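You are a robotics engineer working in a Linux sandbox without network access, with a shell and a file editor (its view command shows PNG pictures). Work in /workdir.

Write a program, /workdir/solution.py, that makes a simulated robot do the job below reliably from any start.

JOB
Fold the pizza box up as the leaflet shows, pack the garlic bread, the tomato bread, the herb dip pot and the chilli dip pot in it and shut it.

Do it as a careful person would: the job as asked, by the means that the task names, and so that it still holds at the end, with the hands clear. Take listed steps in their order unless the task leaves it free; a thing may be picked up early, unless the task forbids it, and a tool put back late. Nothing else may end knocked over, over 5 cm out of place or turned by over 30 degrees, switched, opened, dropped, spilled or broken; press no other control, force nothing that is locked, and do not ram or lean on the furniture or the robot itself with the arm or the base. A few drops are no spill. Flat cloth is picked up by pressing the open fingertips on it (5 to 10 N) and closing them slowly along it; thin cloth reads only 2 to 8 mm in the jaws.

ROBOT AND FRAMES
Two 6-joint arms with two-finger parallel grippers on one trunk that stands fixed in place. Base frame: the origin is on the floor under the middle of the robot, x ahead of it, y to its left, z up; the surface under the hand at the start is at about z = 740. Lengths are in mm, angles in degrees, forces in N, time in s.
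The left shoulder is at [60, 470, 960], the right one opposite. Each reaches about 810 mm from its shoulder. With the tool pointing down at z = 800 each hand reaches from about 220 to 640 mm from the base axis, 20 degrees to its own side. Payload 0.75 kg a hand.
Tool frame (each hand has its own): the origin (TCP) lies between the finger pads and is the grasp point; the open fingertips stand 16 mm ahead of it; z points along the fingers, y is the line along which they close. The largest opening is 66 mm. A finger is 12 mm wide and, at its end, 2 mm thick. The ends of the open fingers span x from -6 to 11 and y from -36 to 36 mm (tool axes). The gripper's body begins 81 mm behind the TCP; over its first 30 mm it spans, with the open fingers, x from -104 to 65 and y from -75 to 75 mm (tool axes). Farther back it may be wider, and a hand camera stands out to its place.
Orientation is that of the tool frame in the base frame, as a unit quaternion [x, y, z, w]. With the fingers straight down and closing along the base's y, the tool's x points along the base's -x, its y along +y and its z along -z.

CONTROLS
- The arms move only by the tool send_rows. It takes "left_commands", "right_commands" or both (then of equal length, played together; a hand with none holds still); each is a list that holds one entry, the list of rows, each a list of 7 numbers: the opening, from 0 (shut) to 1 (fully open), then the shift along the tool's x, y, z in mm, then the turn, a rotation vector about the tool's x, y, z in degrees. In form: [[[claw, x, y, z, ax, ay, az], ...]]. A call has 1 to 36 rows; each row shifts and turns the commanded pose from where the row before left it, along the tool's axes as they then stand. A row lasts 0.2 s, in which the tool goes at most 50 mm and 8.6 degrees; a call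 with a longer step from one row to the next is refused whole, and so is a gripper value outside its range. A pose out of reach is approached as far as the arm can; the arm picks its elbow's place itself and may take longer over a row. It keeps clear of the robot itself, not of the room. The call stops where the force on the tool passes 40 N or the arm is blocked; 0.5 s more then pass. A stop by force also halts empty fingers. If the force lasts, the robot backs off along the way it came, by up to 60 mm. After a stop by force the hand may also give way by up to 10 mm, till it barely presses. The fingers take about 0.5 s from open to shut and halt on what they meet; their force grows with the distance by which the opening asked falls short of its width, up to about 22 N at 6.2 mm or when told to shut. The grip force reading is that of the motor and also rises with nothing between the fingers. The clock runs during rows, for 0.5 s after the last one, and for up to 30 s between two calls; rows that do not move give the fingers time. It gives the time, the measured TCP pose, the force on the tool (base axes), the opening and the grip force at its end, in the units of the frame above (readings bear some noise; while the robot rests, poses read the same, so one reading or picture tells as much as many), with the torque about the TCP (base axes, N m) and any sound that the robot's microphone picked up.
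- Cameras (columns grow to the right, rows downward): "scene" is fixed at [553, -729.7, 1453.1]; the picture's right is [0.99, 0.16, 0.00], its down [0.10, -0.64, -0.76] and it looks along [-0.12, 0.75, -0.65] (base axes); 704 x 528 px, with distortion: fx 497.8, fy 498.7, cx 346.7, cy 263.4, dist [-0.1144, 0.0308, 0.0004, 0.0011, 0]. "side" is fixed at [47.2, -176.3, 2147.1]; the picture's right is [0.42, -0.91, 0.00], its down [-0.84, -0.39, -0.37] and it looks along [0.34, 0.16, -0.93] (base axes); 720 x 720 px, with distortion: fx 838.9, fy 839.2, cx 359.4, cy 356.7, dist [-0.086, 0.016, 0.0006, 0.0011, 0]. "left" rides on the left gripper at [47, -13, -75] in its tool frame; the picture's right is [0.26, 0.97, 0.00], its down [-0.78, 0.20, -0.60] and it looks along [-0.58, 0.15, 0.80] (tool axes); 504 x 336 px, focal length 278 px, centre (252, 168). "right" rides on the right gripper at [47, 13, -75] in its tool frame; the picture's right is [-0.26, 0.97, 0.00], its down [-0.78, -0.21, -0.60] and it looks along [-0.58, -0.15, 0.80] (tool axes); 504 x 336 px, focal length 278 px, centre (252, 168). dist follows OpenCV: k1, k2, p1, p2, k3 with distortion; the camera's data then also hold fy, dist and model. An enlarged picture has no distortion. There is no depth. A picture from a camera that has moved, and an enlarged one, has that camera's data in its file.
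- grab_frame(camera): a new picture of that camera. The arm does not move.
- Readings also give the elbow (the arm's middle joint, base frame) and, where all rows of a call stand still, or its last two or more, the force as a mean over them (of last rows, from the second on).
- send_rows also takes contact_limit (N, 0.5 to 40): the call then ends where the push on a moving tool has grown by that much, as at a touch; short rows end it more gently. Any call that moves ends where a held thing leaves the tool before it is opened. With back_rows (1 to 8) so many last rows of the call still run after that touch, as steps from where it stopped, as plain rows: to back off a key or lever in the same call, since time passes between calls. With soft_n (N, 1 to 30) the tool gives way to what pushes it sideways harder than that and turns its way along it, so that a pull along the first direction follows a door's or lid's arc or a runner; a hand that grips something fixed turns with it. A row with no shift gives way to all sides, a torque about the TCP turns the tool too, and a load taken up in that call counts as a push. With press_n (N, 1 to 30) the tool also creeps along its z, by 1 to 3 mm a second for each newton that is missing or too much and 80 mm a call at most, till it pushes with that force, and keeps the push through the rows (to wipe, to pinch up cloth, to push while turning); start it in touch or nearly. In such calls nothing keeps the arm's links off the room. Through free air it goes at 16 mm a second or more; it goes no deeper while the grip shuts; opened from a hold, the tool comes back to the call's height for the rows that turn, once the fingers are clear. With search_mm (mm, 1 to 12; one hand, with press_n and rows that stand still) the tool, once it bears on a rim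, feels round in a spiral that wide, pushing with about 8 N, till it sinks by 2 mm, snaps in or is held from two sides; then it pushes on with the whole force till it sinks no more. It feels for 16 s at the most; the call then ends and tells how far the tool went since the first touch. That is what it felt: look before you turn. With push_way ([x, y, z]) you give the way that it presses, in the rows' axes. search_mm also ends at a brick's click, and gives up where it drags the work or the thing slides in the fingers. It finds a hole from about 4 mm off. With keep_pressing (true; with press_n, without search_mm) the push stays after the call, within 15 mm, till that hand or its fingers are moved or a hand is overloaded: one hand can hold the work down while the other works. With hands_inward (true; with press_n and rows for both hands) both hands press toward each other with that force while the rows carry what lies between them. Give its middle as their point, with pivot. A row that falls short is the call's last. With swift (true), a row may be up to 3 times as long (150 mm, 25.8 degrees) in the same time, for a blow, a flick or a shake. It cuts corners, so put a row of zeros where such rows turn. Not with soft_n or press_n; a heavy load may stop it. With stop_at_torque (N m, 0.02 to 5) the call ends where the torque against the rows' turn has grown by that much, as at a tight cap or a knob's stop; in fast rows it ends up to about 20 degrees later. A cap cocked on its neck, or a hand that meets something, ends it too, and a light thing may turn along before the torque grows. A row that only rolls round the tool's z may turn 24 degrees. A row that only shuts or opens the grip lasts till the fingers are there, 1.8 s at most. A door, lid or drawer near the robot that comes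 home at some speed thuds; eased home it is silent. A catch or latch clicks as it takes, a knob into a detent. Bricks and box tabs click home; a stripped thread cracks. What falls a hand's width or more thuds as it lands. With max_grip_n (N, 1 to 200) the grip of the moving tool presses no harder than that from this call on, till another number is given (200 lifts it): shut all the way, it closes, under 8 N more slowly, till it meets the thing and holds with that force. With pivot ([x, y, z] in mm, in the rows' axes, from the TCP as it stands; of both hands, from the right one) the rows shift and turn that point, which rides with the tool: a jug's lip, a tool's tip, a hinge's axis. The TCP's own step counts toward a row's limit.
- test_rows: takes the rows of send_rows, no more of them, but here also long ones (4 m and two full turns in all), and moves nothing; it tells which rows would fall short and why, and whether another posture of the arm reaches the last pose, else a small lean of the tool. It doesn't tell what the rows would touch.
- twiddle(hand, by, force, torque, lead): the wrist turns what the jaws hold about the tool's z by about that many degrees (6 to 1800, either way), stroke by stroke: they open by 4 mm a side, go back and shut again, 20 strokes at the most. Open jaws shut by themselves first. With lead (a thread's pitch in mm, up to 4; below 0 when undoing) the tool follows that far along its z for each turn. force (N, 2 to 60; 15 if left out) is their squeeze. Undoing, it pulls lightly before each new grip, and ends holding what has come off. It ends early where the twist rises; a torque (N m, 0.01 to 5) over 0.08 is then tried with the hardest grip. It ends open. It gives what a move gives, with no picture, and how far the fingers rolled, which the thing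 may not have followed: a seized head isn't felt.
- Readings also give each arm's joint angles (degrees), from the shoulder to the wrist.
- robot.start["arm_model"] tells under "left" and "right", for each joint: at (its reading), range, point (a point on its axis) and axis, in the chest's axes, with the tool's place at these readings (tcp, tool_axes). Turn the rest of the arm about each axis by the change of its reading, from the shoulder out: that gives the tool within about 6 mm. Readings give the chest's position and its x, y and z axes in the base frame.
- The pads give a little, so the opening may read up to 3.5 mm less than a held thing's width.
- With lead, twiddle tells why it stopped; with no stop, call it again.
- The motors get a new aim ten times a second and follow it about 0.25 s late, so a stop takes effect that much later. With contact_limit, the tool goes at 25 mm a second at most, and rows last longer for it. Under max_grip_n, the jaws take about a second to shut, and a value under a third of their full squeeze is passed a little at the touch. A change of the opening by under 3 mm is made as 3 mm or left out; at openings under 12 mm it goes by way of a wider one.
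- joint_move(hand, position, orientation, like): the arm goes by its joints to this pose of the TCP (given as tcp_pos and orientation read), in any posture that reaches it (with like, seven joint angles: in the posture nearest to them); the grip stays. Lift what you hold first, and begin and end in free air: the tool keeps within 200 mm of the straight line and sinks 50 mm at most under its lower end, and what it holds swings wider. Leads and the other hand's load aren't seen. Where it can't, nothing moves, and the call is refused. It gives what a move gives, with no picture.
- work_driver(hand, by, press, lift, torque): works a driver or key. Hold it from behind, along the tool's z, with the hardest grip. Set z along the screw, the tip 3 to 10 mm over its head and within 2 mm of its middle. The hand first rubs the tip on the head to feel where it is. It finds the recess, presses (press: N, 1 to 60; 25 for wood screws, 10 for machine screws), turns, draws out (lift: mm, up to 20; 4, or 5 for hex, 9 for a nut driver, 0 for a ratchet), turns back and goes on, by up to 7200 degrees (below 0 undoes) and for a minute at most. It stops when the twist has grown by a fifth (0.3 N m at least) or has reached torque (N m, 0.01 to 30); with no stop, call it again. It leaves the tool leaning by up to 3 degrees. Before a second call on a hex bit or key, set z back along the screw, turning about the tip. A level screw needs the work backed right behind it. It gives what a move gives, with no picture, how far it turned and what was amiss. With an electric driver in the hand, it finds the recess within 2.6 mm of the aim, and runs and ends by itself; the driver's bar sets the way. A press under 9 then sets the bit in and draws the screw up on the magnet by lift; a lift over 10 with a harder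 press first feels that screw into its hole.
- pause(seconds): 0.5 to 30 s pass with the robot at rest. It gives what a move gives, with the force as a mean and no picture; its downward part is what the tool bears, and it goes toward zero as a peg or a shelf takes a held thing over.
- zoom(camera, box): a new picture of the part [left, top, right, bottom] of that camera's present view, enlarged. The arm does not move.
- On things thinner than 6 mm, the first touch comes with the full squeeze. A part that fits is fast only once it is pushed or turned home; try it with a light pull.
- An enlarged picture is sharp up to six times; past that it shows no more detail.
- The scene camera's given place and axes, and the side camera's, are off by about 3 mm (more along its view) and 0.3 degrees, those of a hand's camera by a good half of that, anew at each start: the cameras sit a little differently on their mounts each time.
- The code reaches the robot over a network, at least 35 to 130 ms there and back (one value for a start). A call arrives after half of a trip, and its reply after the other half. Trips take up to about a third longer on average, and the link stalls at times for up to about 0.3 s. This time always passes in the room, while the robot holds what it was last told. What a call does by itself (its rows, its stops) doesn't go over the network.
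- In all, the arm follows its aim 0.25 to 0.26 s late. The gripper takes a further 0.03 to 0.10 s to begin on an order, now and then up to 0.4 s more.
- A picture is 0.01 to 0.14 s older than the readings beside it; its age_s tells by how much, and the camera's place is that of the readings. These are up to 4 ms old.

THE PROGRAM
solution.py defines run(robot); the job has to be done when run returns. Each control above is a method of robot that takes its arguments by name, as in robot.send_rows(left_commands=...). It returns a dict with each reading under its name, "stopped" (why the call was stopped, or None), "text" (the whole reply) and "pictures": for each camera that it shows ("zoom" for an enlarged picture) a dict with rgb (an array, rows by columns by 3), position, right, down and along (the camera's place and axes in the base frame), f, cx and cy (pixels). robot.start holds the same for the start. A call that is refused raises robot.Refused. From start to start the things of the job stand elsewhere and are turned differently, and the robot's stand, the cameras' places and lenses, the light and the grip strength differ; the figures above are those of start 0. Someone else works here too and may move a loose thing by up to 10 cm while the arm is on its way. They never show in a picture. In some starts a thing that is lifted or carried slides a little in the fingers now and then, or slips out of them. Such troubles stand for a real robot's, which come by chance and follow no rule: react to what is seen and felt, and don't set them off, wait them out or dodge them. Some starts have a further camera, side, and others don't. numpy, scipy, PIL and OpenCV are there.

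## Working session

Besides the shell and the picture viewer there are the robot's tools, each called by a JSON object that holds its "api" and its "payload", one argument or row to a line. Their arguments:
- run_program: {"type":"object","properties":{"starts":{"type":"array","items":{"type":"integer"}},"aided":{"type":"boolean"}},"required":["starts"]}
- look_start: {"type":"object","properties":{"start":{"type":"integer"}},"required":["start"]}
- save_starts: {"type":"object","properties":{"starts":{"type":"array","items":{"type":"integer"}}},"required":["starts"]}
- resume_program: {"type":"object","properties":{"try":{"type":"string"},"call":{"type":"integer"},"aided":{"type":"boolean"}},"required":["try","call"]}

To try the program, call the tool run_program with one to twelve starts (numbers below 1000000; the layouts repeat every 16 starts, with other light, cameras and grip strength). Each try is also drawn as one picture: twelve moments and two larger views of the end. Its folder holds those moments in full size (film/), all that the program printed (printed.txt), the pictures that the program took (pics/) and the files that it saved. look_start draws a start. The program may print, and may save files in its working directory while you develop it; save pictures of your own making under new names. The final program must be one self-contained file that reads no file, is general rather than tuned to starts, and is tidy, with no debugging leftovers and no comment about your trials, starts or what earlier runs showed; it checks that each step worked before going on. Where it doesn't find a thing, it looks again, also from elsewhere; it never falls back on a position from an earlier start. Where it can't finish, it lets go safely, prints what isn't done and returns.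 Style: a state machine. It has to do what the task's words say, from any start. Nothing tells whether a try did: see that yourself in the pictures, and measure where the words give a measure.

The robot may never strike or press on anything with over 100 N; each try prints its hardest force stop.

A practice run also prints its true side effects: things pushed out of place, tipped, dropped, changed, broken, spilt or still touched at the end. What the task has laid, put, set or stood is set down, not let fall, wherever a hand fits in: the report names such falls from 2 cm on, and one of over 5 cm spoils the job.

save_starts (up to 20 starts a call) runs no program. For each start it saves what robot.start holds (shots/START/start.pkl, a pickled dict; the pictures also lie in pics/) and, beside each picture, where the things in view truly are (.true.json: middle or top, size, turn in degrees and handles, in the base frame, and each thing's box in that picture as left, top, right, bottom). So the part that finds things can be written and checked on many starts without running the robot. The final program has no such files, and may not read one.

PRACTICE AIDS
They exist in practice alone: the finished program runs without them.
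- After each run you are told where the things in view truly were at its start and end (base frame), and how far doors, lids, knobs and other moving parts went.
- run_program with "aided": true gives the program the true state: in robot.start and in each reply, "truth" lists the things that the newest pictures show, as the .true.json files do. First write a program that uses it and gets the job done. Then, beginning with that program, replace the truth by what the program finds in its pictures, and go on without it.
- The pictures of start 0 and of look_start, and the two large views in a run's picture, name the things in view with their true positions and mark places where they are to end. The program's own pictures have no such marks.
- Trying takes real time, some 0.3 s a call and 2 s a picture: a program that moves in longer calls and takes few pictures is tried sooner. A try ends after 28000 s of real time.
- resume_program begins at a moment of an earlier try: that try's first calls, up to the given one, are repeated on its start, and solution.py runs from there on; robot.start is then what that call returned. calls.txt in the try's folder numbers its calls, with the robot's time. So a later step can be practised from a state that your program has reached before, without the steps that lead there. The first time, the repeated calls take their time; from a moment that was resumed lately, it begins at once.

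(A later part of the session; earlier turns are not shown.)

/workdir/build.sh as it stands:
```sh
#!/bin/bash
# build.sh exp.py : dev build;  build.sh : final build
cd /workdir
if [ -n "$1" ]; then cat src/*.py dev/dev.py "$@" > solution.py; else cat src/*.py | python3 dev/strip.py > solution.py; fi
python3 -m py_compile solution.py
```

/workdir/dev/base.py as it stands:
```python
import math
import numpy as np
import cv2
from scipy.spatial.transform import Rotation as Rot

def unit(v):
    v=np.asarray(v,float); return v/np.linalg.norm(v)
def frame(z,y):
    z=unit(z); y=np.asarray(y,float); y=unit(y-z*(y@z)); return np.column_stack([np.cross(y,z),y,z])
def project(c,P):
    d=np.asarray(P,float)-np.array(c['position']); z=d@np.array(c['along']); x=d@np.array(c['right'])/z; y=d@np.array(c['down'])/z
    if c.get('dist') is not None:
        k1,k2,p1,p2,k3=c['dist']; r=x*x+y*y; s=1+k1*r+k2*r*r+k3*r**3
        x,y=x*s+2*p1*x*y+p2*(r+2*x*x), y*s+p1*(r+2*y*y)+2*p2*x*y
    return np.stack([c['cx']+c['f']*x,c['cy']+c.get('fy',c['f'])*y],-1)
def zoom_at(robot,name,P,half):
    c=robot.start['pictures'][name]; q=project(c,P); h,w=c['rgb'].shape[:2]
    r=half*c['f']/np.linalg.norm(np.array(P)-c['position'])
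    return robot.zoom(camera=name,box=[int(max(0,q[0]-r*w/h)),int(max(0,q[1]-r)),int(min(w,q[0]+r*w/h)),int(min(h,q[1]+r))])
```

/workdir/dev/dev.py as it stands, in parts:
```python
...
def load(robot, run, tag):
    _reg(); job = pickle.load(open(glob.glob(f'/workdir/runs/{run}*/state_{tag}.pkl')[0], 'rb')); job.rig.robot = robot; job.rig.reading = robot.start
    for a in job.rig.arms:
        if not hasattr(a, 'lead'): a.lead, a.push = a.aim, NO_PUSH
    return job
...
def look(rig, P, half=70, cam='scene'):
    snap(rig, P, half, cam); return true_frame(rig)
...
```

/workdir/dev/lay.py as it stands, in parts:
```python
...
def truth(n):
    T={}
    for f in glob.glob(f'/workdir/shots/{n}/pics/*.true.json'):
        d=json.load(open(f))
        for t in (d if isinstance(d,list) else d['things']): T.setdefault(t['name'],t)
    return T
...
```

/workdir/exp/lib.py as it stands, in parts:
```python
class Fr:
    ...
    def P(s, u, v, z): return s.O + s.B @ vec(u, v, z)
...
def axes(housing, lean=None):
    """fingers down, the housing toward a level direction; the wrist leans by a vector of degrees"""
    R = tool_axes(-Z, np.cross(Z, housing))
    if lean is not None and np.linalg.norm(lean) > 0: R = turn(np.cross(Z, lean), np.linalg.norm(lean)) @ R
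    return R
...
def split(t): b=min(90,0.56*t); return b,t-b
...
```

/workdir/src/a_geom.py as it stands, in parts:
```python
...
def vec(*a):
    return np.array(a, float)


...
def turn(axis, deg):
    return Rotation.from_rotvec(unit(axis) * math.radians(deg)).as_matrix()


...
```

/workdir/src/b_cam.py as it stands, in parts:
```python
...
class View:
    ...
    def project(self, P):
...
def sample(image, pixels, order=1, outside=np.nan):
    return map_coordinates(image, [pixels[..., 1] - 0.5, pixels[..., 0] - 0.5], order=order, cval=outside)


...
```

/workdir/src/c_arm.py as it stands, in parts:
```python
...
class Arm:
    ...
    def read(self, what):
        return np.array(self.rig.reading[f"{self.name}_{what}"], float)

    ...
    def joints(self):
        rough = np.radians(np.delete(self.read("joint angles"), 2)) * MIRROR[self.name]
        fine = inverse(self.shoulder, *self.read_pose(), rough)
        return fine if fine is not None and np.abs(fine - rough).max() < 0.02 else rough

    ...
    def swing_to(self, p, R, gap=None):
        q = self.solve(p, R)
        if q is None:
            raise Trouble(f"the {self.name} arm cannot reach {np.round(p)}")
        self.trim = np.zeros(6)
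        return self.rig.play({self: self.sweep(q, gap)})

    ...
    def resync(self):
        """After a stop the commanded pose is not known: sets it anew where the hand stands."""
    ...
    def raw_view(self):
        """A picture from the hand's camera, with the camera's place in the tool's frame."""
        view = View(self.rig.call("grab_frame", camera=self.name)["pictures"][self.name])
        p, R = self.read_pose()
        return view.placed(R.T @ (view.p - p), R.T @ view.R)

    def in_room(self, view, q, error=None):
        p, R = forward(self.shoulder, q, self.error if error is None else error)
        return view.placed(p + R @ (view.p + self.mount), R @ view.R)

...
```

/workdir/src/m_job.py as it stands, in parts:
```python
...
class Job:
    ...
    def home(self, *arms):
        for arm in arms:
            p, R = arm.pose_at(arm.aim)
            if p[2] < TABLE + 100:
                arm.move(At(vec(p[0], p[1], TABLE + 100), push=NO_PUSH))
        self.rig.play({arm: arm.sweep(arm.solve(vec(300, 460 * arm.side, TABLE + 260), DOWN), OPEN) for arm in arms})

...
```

View /tmp/a.png

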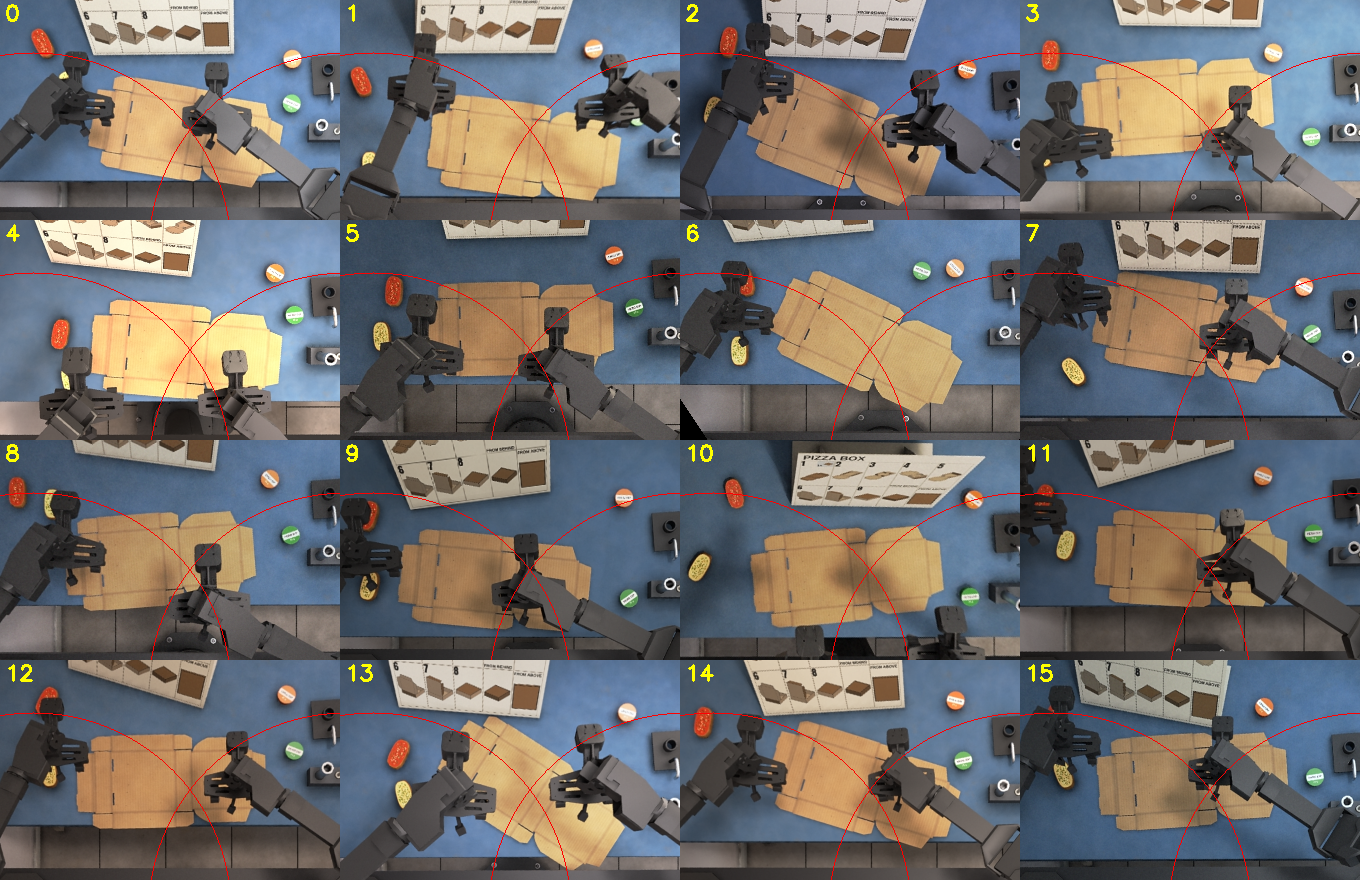

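```bash
cd /workdir && ls runs | tr '\n' ' '; ls runs/009_start0/pics | head -50; ls shots/1/pics; cat dev/mos.py; for n in 0 1 2 3 4 5 6 7 8 9 10 11 12 13 14 15; do ls shots/$n/pics | grep -c side; done | tr '\n' ' '
```

```text
002_start0 003_start0 004_start0 005_start3 005_start5 005_start7 006_start4 007_start0 008_start0 009_start0 010_start0 011_start0 012_start0 013_start0 014_start0 015_start0 016_start0 017_start0 018_start0 019_start0 020_start0 021_start0 022_start0 023_start0 024_start0 025_start0 026_start0 027_start0 028_start0 029_start0 030_start0 031_start0 032_start0 033_start0 034_start0 035_start0 036_start0 037_start0 038_start0 039_start0 040_start0 041_start0 042_start0 043_start0 044_start0 045_start0 046_start0 047_start0 048_start0 049_start0 050_start0 051_start0 052_start0 053_start0 054_start0 055_start0 056_start0 057_start0 058_start0 059_start0 060_start0 061_start0 000_left.json
000_left.png
000_right.json
000_right.png
000_scene.json
000_scene.png
000_side.json
000_side.png
004_scene.json
004_scene.png
005_side.json
005_side.png
006_zoom.json
006_zoom.png
007_zoom.json
007_zoom.png
010_left.json
010_left.png
012_left.json
012_left.png
015_left.json
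015_left.png
017_left.json
017_left.png
019_left.json
019_left.png
022_left.json
022_left.png
024_left.json
024_left.png
026_left.json
026_left.png
031_right.json
031_right.png
033_right.json
033_right.png
035_right.json
035_right.png
038_right.json
038_right.png
040_right.json
040_right.png
042_right.json
042_right.png
045_right.json
045_right.png
047_right.json
047_right.png
058_zoom.json
058_zoom.png
000_left.json
000_left.png
000_left.true.json
000_right.json
000_right.png
000_right.true.json
000_scene.json
000_scene.png
000_scene.true.json
000_side.json
000_side.png
000_side.true.json
import sys
from PIL import Image,ImageDraw
# mos.py cols width files...
cols=int(sys.argv[1]); w=int(sys.argv[2]); fs=sys.argv[3:]
ims=[Image.open(f).convert('RGB') for f in fs]
ims=[i.resize((w,int(i.height*w/i.width)),Image.LANCZOS) for i in ims]
h=max(i.height for i in ims); rows=(len(ims)+cols-1)//cols
o=Image.new('RGB',(w*cols,h*rows))
for k,i in enumerate(ims):
    ImageDraw.Draw(i).text((3,3),fs[k].split('/')[-1],fill=(255,255,0)); o.paste(i,((k%cols)*w,(k//cols)*h))
o.save('/tmp/a.png')
3 3 3 3 3 3 3 3 3 3 3 3 3 3 3 3 
```

{"api": "save_starts", "payload": {
  "starts": [16,33,50,67,84,101,118,135,1000,2001,30003,400005,555557,777783,999999,123456]
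}}

```text
shots/16: start.pkl, pics/000_scene.true.json, pics/000_right.true.json, pics/000_left.true.json, pics/000_side.true.json
shots/33: start.pkl, pics/000_scene.true.json, pics/000_right.true.json, pics/000_left.true.json, pics/000_side.true.json
shots/50: start.pkl, pics/000_scene.true.json, pics/000_right.true.json, pics/000_left.true.json, pics/000_side.true.json
shots/67: start.pkl, pics/000_scene.true.json, pics/000_right.true.json, pics/000_left.true.json, pics/000_side.true.json
shots/84: start.pkl, pics/000_scene.true.json, pics/000_right.true.json, pics/000_left.true.json, pics/000_side.true.json
shots/101: start.pkl, pics/000_scene.true.json, pics/000_right.true.json, pics/000_left.true.json, pics/000_side.true.json
shots/118: start.pkl, pics/000_scene.true.json, pics/000_right.true.json, pics/000_left.true.json, pics/000_side.true.json
shots/135: start.pkl, pics/000_scene.true.json, pics/000_right.true.json, pics/000_left.true.json, pics/000_side.true.json
shots/1000: start.pkl, pics/000_scene.true.json, pics/000_right.true.json, pics/000_left.true.json, pics/000_side.true.json
shots/2001: start.pkl, pics/000_scene.true.json, pics/000_right.true.json, pics/000_left.true.json, pics/000_side.true.json
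shots/30003: start.pkl, pics/000_scene.true.json, pics/000_right.true.json, pics/000_left.true.json, pics/000_side.true.json
shots/400005: start.pkl, pics/000_scene.true.json, pics/000_right.true.json, pics/000_left.true.json, pics/000_side.true.json
shots/555557: start.pkl, pics/000_scene.true.json, pics/000_right.true.json, pics/000_left.true.json, pics/000_side.true.json
shots/777783: start.pkl, pics/000_scene.true.json, pics/000_right.true.json, pics/000_left.true.json, pics/000_side.true.json
shots/999999: start.pkl, pics/000_scene.true.json, pics/000_right.true.json, pics/000_left.true.json, pics/000_side.true.json
shots/123456: start.pkl, pics/000_scene.true.json, pics/000_right.true.json, pics/000_left.true.json, pics/000_side.true.json
```

```bash
cd /workdir && python3 dev/mos.py 4 400 $(for n in 16 33 50 67 84 101 118 135 1000 2001 30003 400005 555557 777783 999999 123456; do echo shots/$n/pics/000_scene.png; done); python3 - <<'E'
import pickle,numpy as np
exec(open('/workdir/dev/lay.py').read().split("if __name__")[0])
for n in (0,16,1,33,2,50,3,67,84,101,118,135,1000):
    S=pickle.load(open(f'/workdir/shots/{n}/start.pkl','rb')); T=truth(n)
    print(n,np.round(S['pictures']['scene']['position']),np.round(S['pictures']['scene']['along'],2),S['pictures']['scene']['rgb'].shape,T['pizza box']['centre'],T['pizza box']['yaw'],S['chest position'])
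E
```

```text
0 [ 553. -730. 1453.] [-0.12  0.75 -0.65] (528, 704, 3) [421.0, 93.0, 741.0] 170.0 [-0.1, 0.1, 960.1]
16 [ 499. -530. 1674.] [-0.07  0.55 -0.83] (528, 704, 3) [421.0, 93.0, 741.0] 170.0 [-0.1, 0.0, 960.1]
1 [ 818. -362. 1650.] [-0.38  0.43 -0.82] (528, 704, 3) [366.0, 99.0, 741.0] 173.0 [0.0, -0.1, 959.9]
33 [-130.  981. 2319.] [ 0.32 -0.47 -0.82] (528, 704, 3) [366.0, 99.0, 741.0] 173.0 [0.1, 0.1, 959.9]
2 [ 703. -601. 1494.] [-0.26  0.65 -0.71] (528, 704, 3) [411.0, 154.0, 741.0] 159.0 [0.2, 0.0, 959.9]
50 [ 148. -560. 1528.] [ 0.32  0.62 -0.72] (528, 704, 3) [411.0, 154.0, 741.0] 159.0 [0.0, 0.1, 960.0]
3 [1.000e+00 7.650e+02 1.965e+03] [ 0.37 -0.44 -0.82] (528, 704, 3) [485.0, 182.0, 741.0] -176.0 [-0.1, -0.0, 960.0]
67 [ 155. -656. 1451.] [ 0.27  0.72 -0.64] (528, 704, 3) [485.0, 182.0, 741.0] -176.0 [0.1, 0.1, 960.0]
84 [ 231.  784. 1341.] [ 0.27 -0.78 -0.56] (528, 704, 3) [422.0, 91.0, 741.0] 175.0 [0.2, 0.1, 960.0]
101 [ 321. -478. 1594.] [ 0.3   0.51 -0.8 ] (528, 704, 3) [481.0, 116.0, 741.0] -179.0 [0.1, 0.0, 959.9]
118 [ 273. -688. 1757.] [ 0.19  0.6  -0.78] (528, 704, 3) [474.0, 84.0, 741.0] 155.0 [0.2, 0.0, 959.9]
135 [ -11. 1082. 1709.] [ 0.39 -0.68 -0.62] (528, 704, 3) [488.0, 145.0, 741.0] 171.0 [-0.2, -0.0, 960.0]
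1000 [ 381.  897. 1436.] [ 0.11 -0.79 -0.61] (528, 704, 3) [446.0, 170.0, 741.0] -176.0 [-0.2, 0.2, 960.1]
```

View /tmp/a.png

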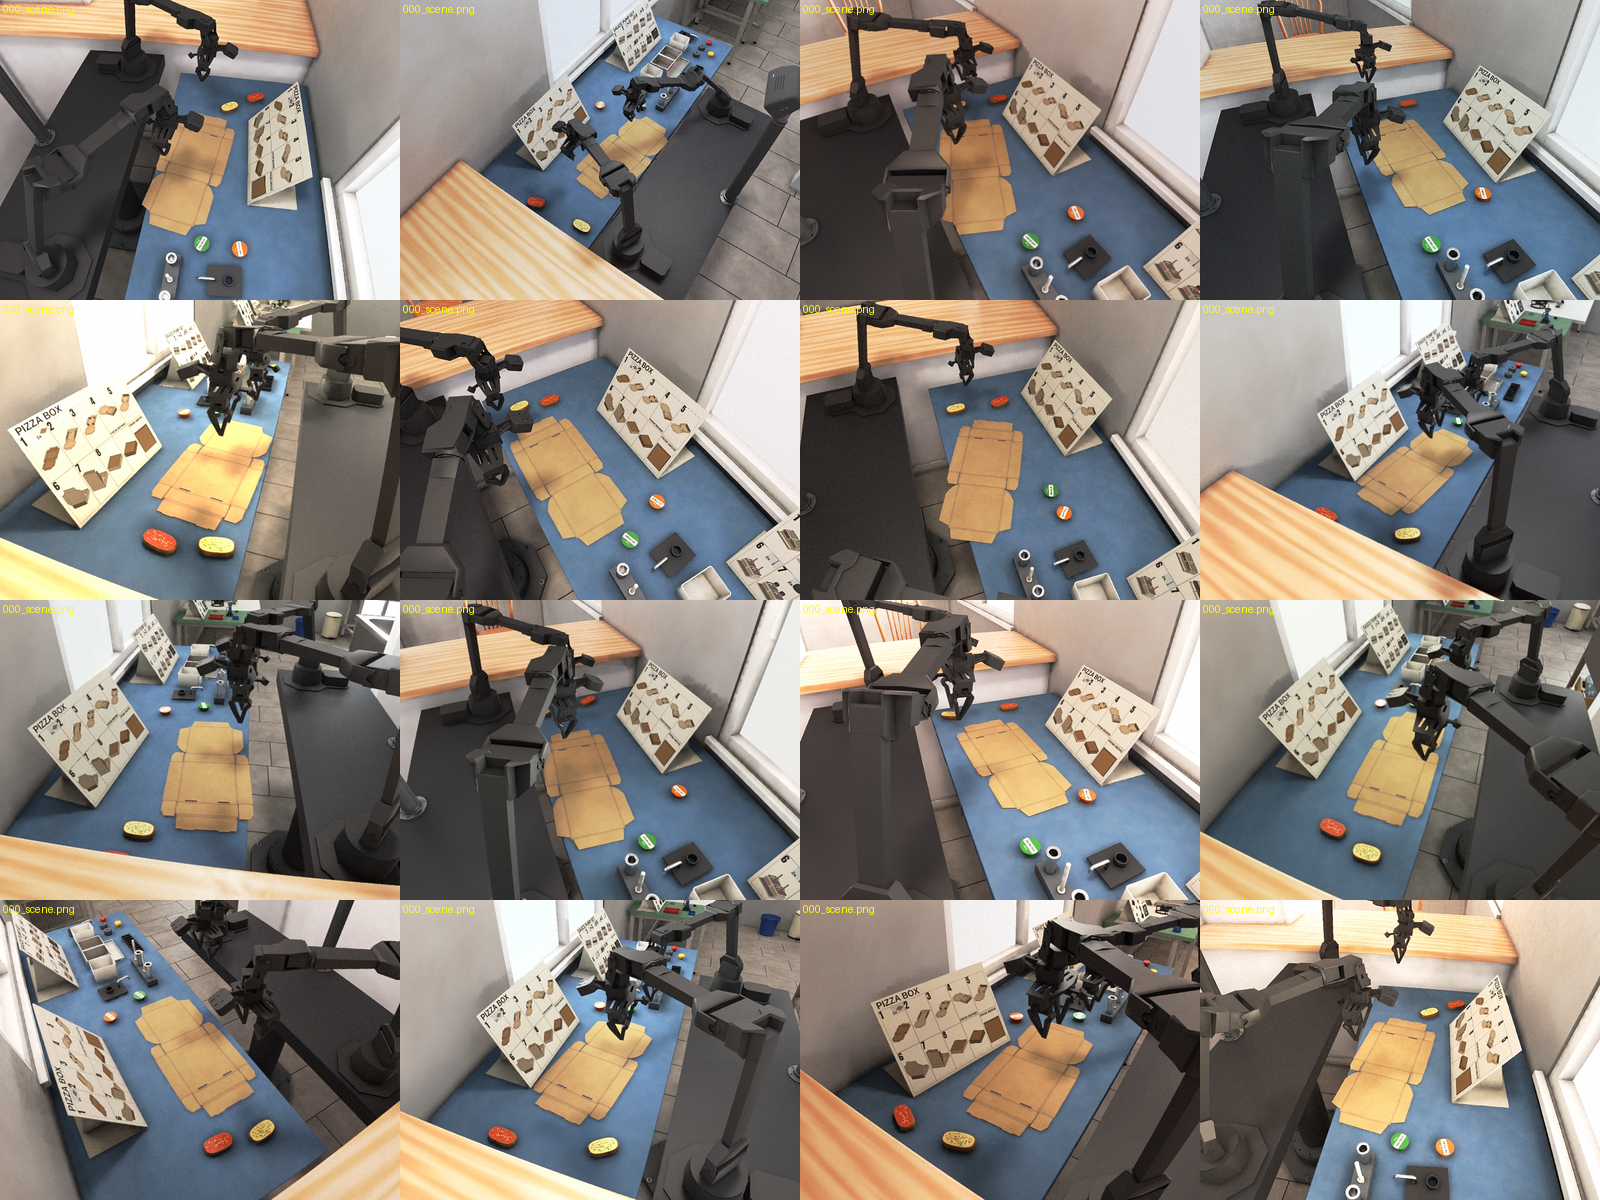

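```bash
cd /workdir && cat > exp/e40.py <<'E'
def run(robot):
    job=load(robot,'035','ears'); rig=job.rig; L,Rt=job.left,job.right
    L.resync(); Rt.resync()
    f=Fr(*look(rig,job.origin,230,'side')); T=dict(rig.tr); out=[]
    for arm,(u,v,z),h,lean in ((L,(0,230,150),-f.V,0),(L,(-90,60,110),-f.V,0),(L,(-60,100,110),f.U,0),(L,(60,-40,110),f.V,20),(Rt,(0,-300,150),f.V,0),(Rt,(-80,-250,110),f.U,0)):
        R=axes(h,lean*f.V); arm.swing_to(f.P(u,v,z),R,66)
        w=arm.in_room(arm.raw_view(),arm.joints()); out.append(dict(w.__dict__))
        if arm is L and lean: job.home(L)
    pickle.dump((out,T),open('views.pkl','wb'))
E
./build.sh exp/lib.py exp/e40.py
```

```text
(no output)
```

{"api": "resume_program", "payload": {
  "try": "035_start0",
  "call": 348,
  "aided": true
}}

```text
start 0: the program ran to its end; ended at 750 s after 16 calls; force stops 0; side effects: none; picture: runs/063_start0/film.png
truly, at the start (base frame, mm): pizza box middle [421.0, 93.0, 741.0], turned 170.0 degrees; garlic bread middle [545.0, 350.0, 750.0], turned -57.0 degrees; pizza box inside top [421.0, 91.0, 743.0], turned 170.0 degrees; tomato bread middle [670.0, 433.0, 750.0], turned -63.0 degrees; herb dip pot middle [491.0, -306.0, 751.0], turned -114.0 degrees; chilli dip pot middle [623.0, -308.0, 751.0], turned -76.0 degrees; pizza box right front ear middle [328.0, 233.0, 741.0], turned to -0.0 degrees (shut 90.0, open 0.0); pizza box front wall middle [441.0, 212.0, 741.0], turned to -0.0 degrees (shut 90.0, open 0.0); pizza box wall top middle [446.0, 239.0, 741.0], turned to -0.0 degrees (shut 90.0, open 0.0); pizza box inner wall middle [450.0, 265.0, 741.0], turned to 0.0 degrees (shut 90.0, open 0.0); pizza box right side middle [307.0, 112.0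, 741.0], turned to 0.0 degrees (shut 90.0, open 0.0); pizza box lid middle [382.0, -140.0, 741.0], turned to 0.0 degrees (shut 90.0, open 0.0); pizza box right lid wing middle [277.0, -126.0, 741.0], turned to 0.0 degrees (shut 90.0, open 0.0); pizza box back wall middle [401.0, -26.0, 741.0], turned to -0.0 degrees (shut 90.0, open 0.0); pizza box right back ear middle [287.0, -7.0, 741.0], turned to 0.0 degrees (shut 90.0, open 0.0); pizza box lid flap middle [364.0, -250.0, 741.0], turned to 0.0 degrees (shut 90.0, open 0.0)
truly, at the end (base frame, mm): pizza box middle [381.0, 118.0, 742.0], turned 176.0 degrees; garlic bread middle [545.0, 350.0, 750.0], turned -57.0 degrees; pizza box inside top [381.0, 117.0, 743.0], turned 176.0 degrees; tomato bread middle [670.0, 433.0, 750.0], turned -63.0 degrees; herb dip pot middle [491.0, -306.0, 751.0], turned -114.0 degrees; chilli dip pot middle [623.0, -308.0, 751.0], turned -76.0 degrees; pizza box right lid wing middle [260.0, -114.0, 742.0], turned to 0.3 degrees (shut 90.0, open 0.0); pizza box lid middle [365.0, -117.0, 741.0], turned to 0.0 degrees (shut 90.0, open 0.0); pizza box lid flap middle [358.0, -228.0, 742.0], turned to 0.2 degrees (shut 90.0, open 0.0); pizza box right back ear middle [305.0, 30.0, 771.0], turned to 90.1 degrees (shut 90.0, open 0.0); pizza box back wall middle [373.0, -2.0, 742.0], turned to -0.0 degrees (shut 90.0, open 0.0); pizza box left lid wing middle [471.0, -128.0, 742.0], turned to 0.6 degrees (shut 90.0, open 0.0); pizza box left back ear middle [449.0, 19.0, 773.0], turned to 86.3 degrees (shut 90.0, open 0.0); pizza box right side middle [285.0, 125.0, 765.0], turned to 77.8 degrees (shut 90.0, open 0.0); pump barrel middle [405.0, -382.0, 794.0], turned -90.0 degrees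; pizza box left side middle [481.0, 112.0, 764.0], turned to 70.0 degrees (shut 90.0, open 0.0)
truly, parts that move: pizza box right front ear turns from 90 (shut) to 0 (open) degrees: -0 at the start, -7.1 to 156 on the way, 90.3 at the end; pizza box front wall turns from 90 (shut) to 0 (open) degrees: -0 at the start, -0 to 0.9 on the way, 0.2 at the end; pizza box wall top turns from 90 (shut) to 0 (open) degrees: -0 at the start, -0.1 to -0 on the way, -0 at the end; pizza box inner wall turns from 90 (shut) to 0 (open) degrees: 0 at the start, 0 to 0 on the way, -0 at the end; pizza box right side turns from 90 (shut) to 0 (open) degrees: 0 at the start, 0 to 139.5 on the way, 77.8 at the end; pizza box lid turns from 90 (shut) to 0 (open) degrees: 0 at the start, 0 to 3 on the way, 0 at the end; pizza box right lid wing turns from 90 (shut) to 0 (open) degrees: 0 at the start, 0 to 0.3 on the way, 0.3 at the end; pizza box back wall turns from 90 (shut) to 0 (open) degrees: -0 at the start, -0.7 to 0.3 on the way, -0 at the end
```

```bash
cd /workdir && python3 dev/mos.py 3 504 $(ls runs/063_start0/pics/*_left.png runs/063_start0/pics/*_right.png | grep -v /000_ | sort | tail -6)
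```

```text
(no output)
```

View /tmp/a.png

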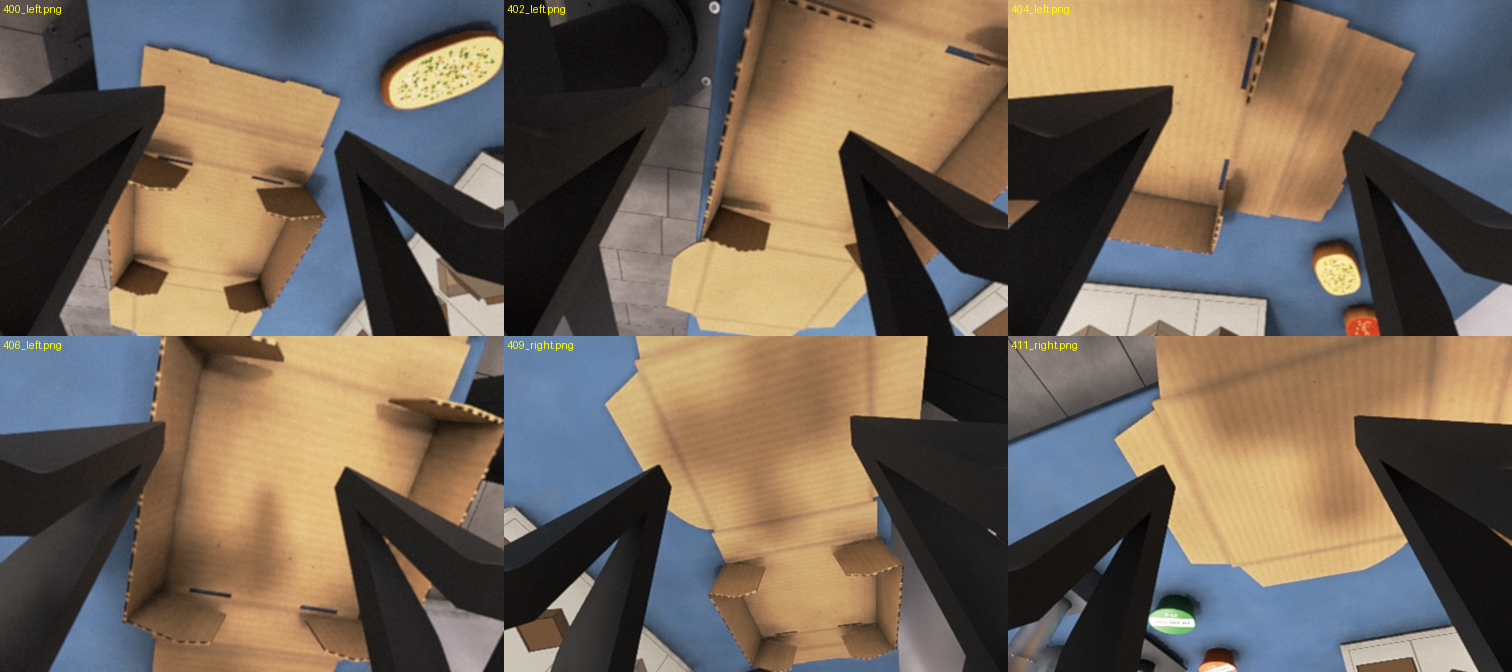

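```bash
cd /workdir && cat > /tmp/o.py <<'E'
import pickle,numpy as np,cv2
exec(open('/workdir/src/a_geom.py').read()); exec(open('/workdir/src/b_cam.py').read()); exec(open('/workdir/src/d_blank.py').read())
vs,T=pickle.load(open('/workdir/runs/063_start0/views.pkl','rb'))
print({k[10:]:(t.get('pivot'),t.get('now'),t['centre']) for k,t in T.items() if 'pizza' in k and 'centre' in t})
O=vec(380.8,118.3,740); B=turn(Z,-4.1)
def ortho(d,u0,u1,v0,v1,s=4):
    v=object.__new__(View); v.__dict__.update(d)
    j,i=np.meshgrid(np.arange(u0,u1,1/s),np.arange(v1,v0,-1/s)); P=O+np.stack([j,i,0*i+3],-1)@B.T
    q=v.project(P); im=np.stack([sample(v.rgb[...,c].astype(np.float32),q,3,0) for c in range(3)],-1).clip(0,255).astype(np.uint8).copy()
    for u in range(u0,u1,10):
        for w in range(v0,v1,10): cv2.circle(im,((u-u0)*s,(v1-w)*s),2 if u%50==0 and w%50==0 else 1,(255,0,0),-1)
    return im
a=np.hstack([ortho(vs[0],-100,100,70,210),ortho(vs[2],-100,100,70,210)]); b=np.hstack([ortho(vs[4],-100,100,-190,-80),ortho(vs[3],-100,100,50,160)])
cv2.imwrite('/tmp/a.png',np.vstack([a,b])[...,::-1])
E
python3 /tmp/o.py
```

```text
{'': (None, None, [381.0, 118.0, 742.0]), 'inner wall': ([391.0, 269.0, 742.0], -0.0, [393.0, 293.0, 742.0]), 'right front ear': ([291.0, 218.0, 766.0], 90.3, [319.0, 216.0, 771.0]), 'wall top': ([391.0, 263.0, 742.0], -0.0, [391.0, 266.0, 742.0]), 'front wall': ([387.0, 215.0, 741.0], 0.2, [389.0, 239.0, 742.0]), 'lid flap': ([359.0, -209.0, 741.0], 0.2, [358.0, -228.0, 742.0])}
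```

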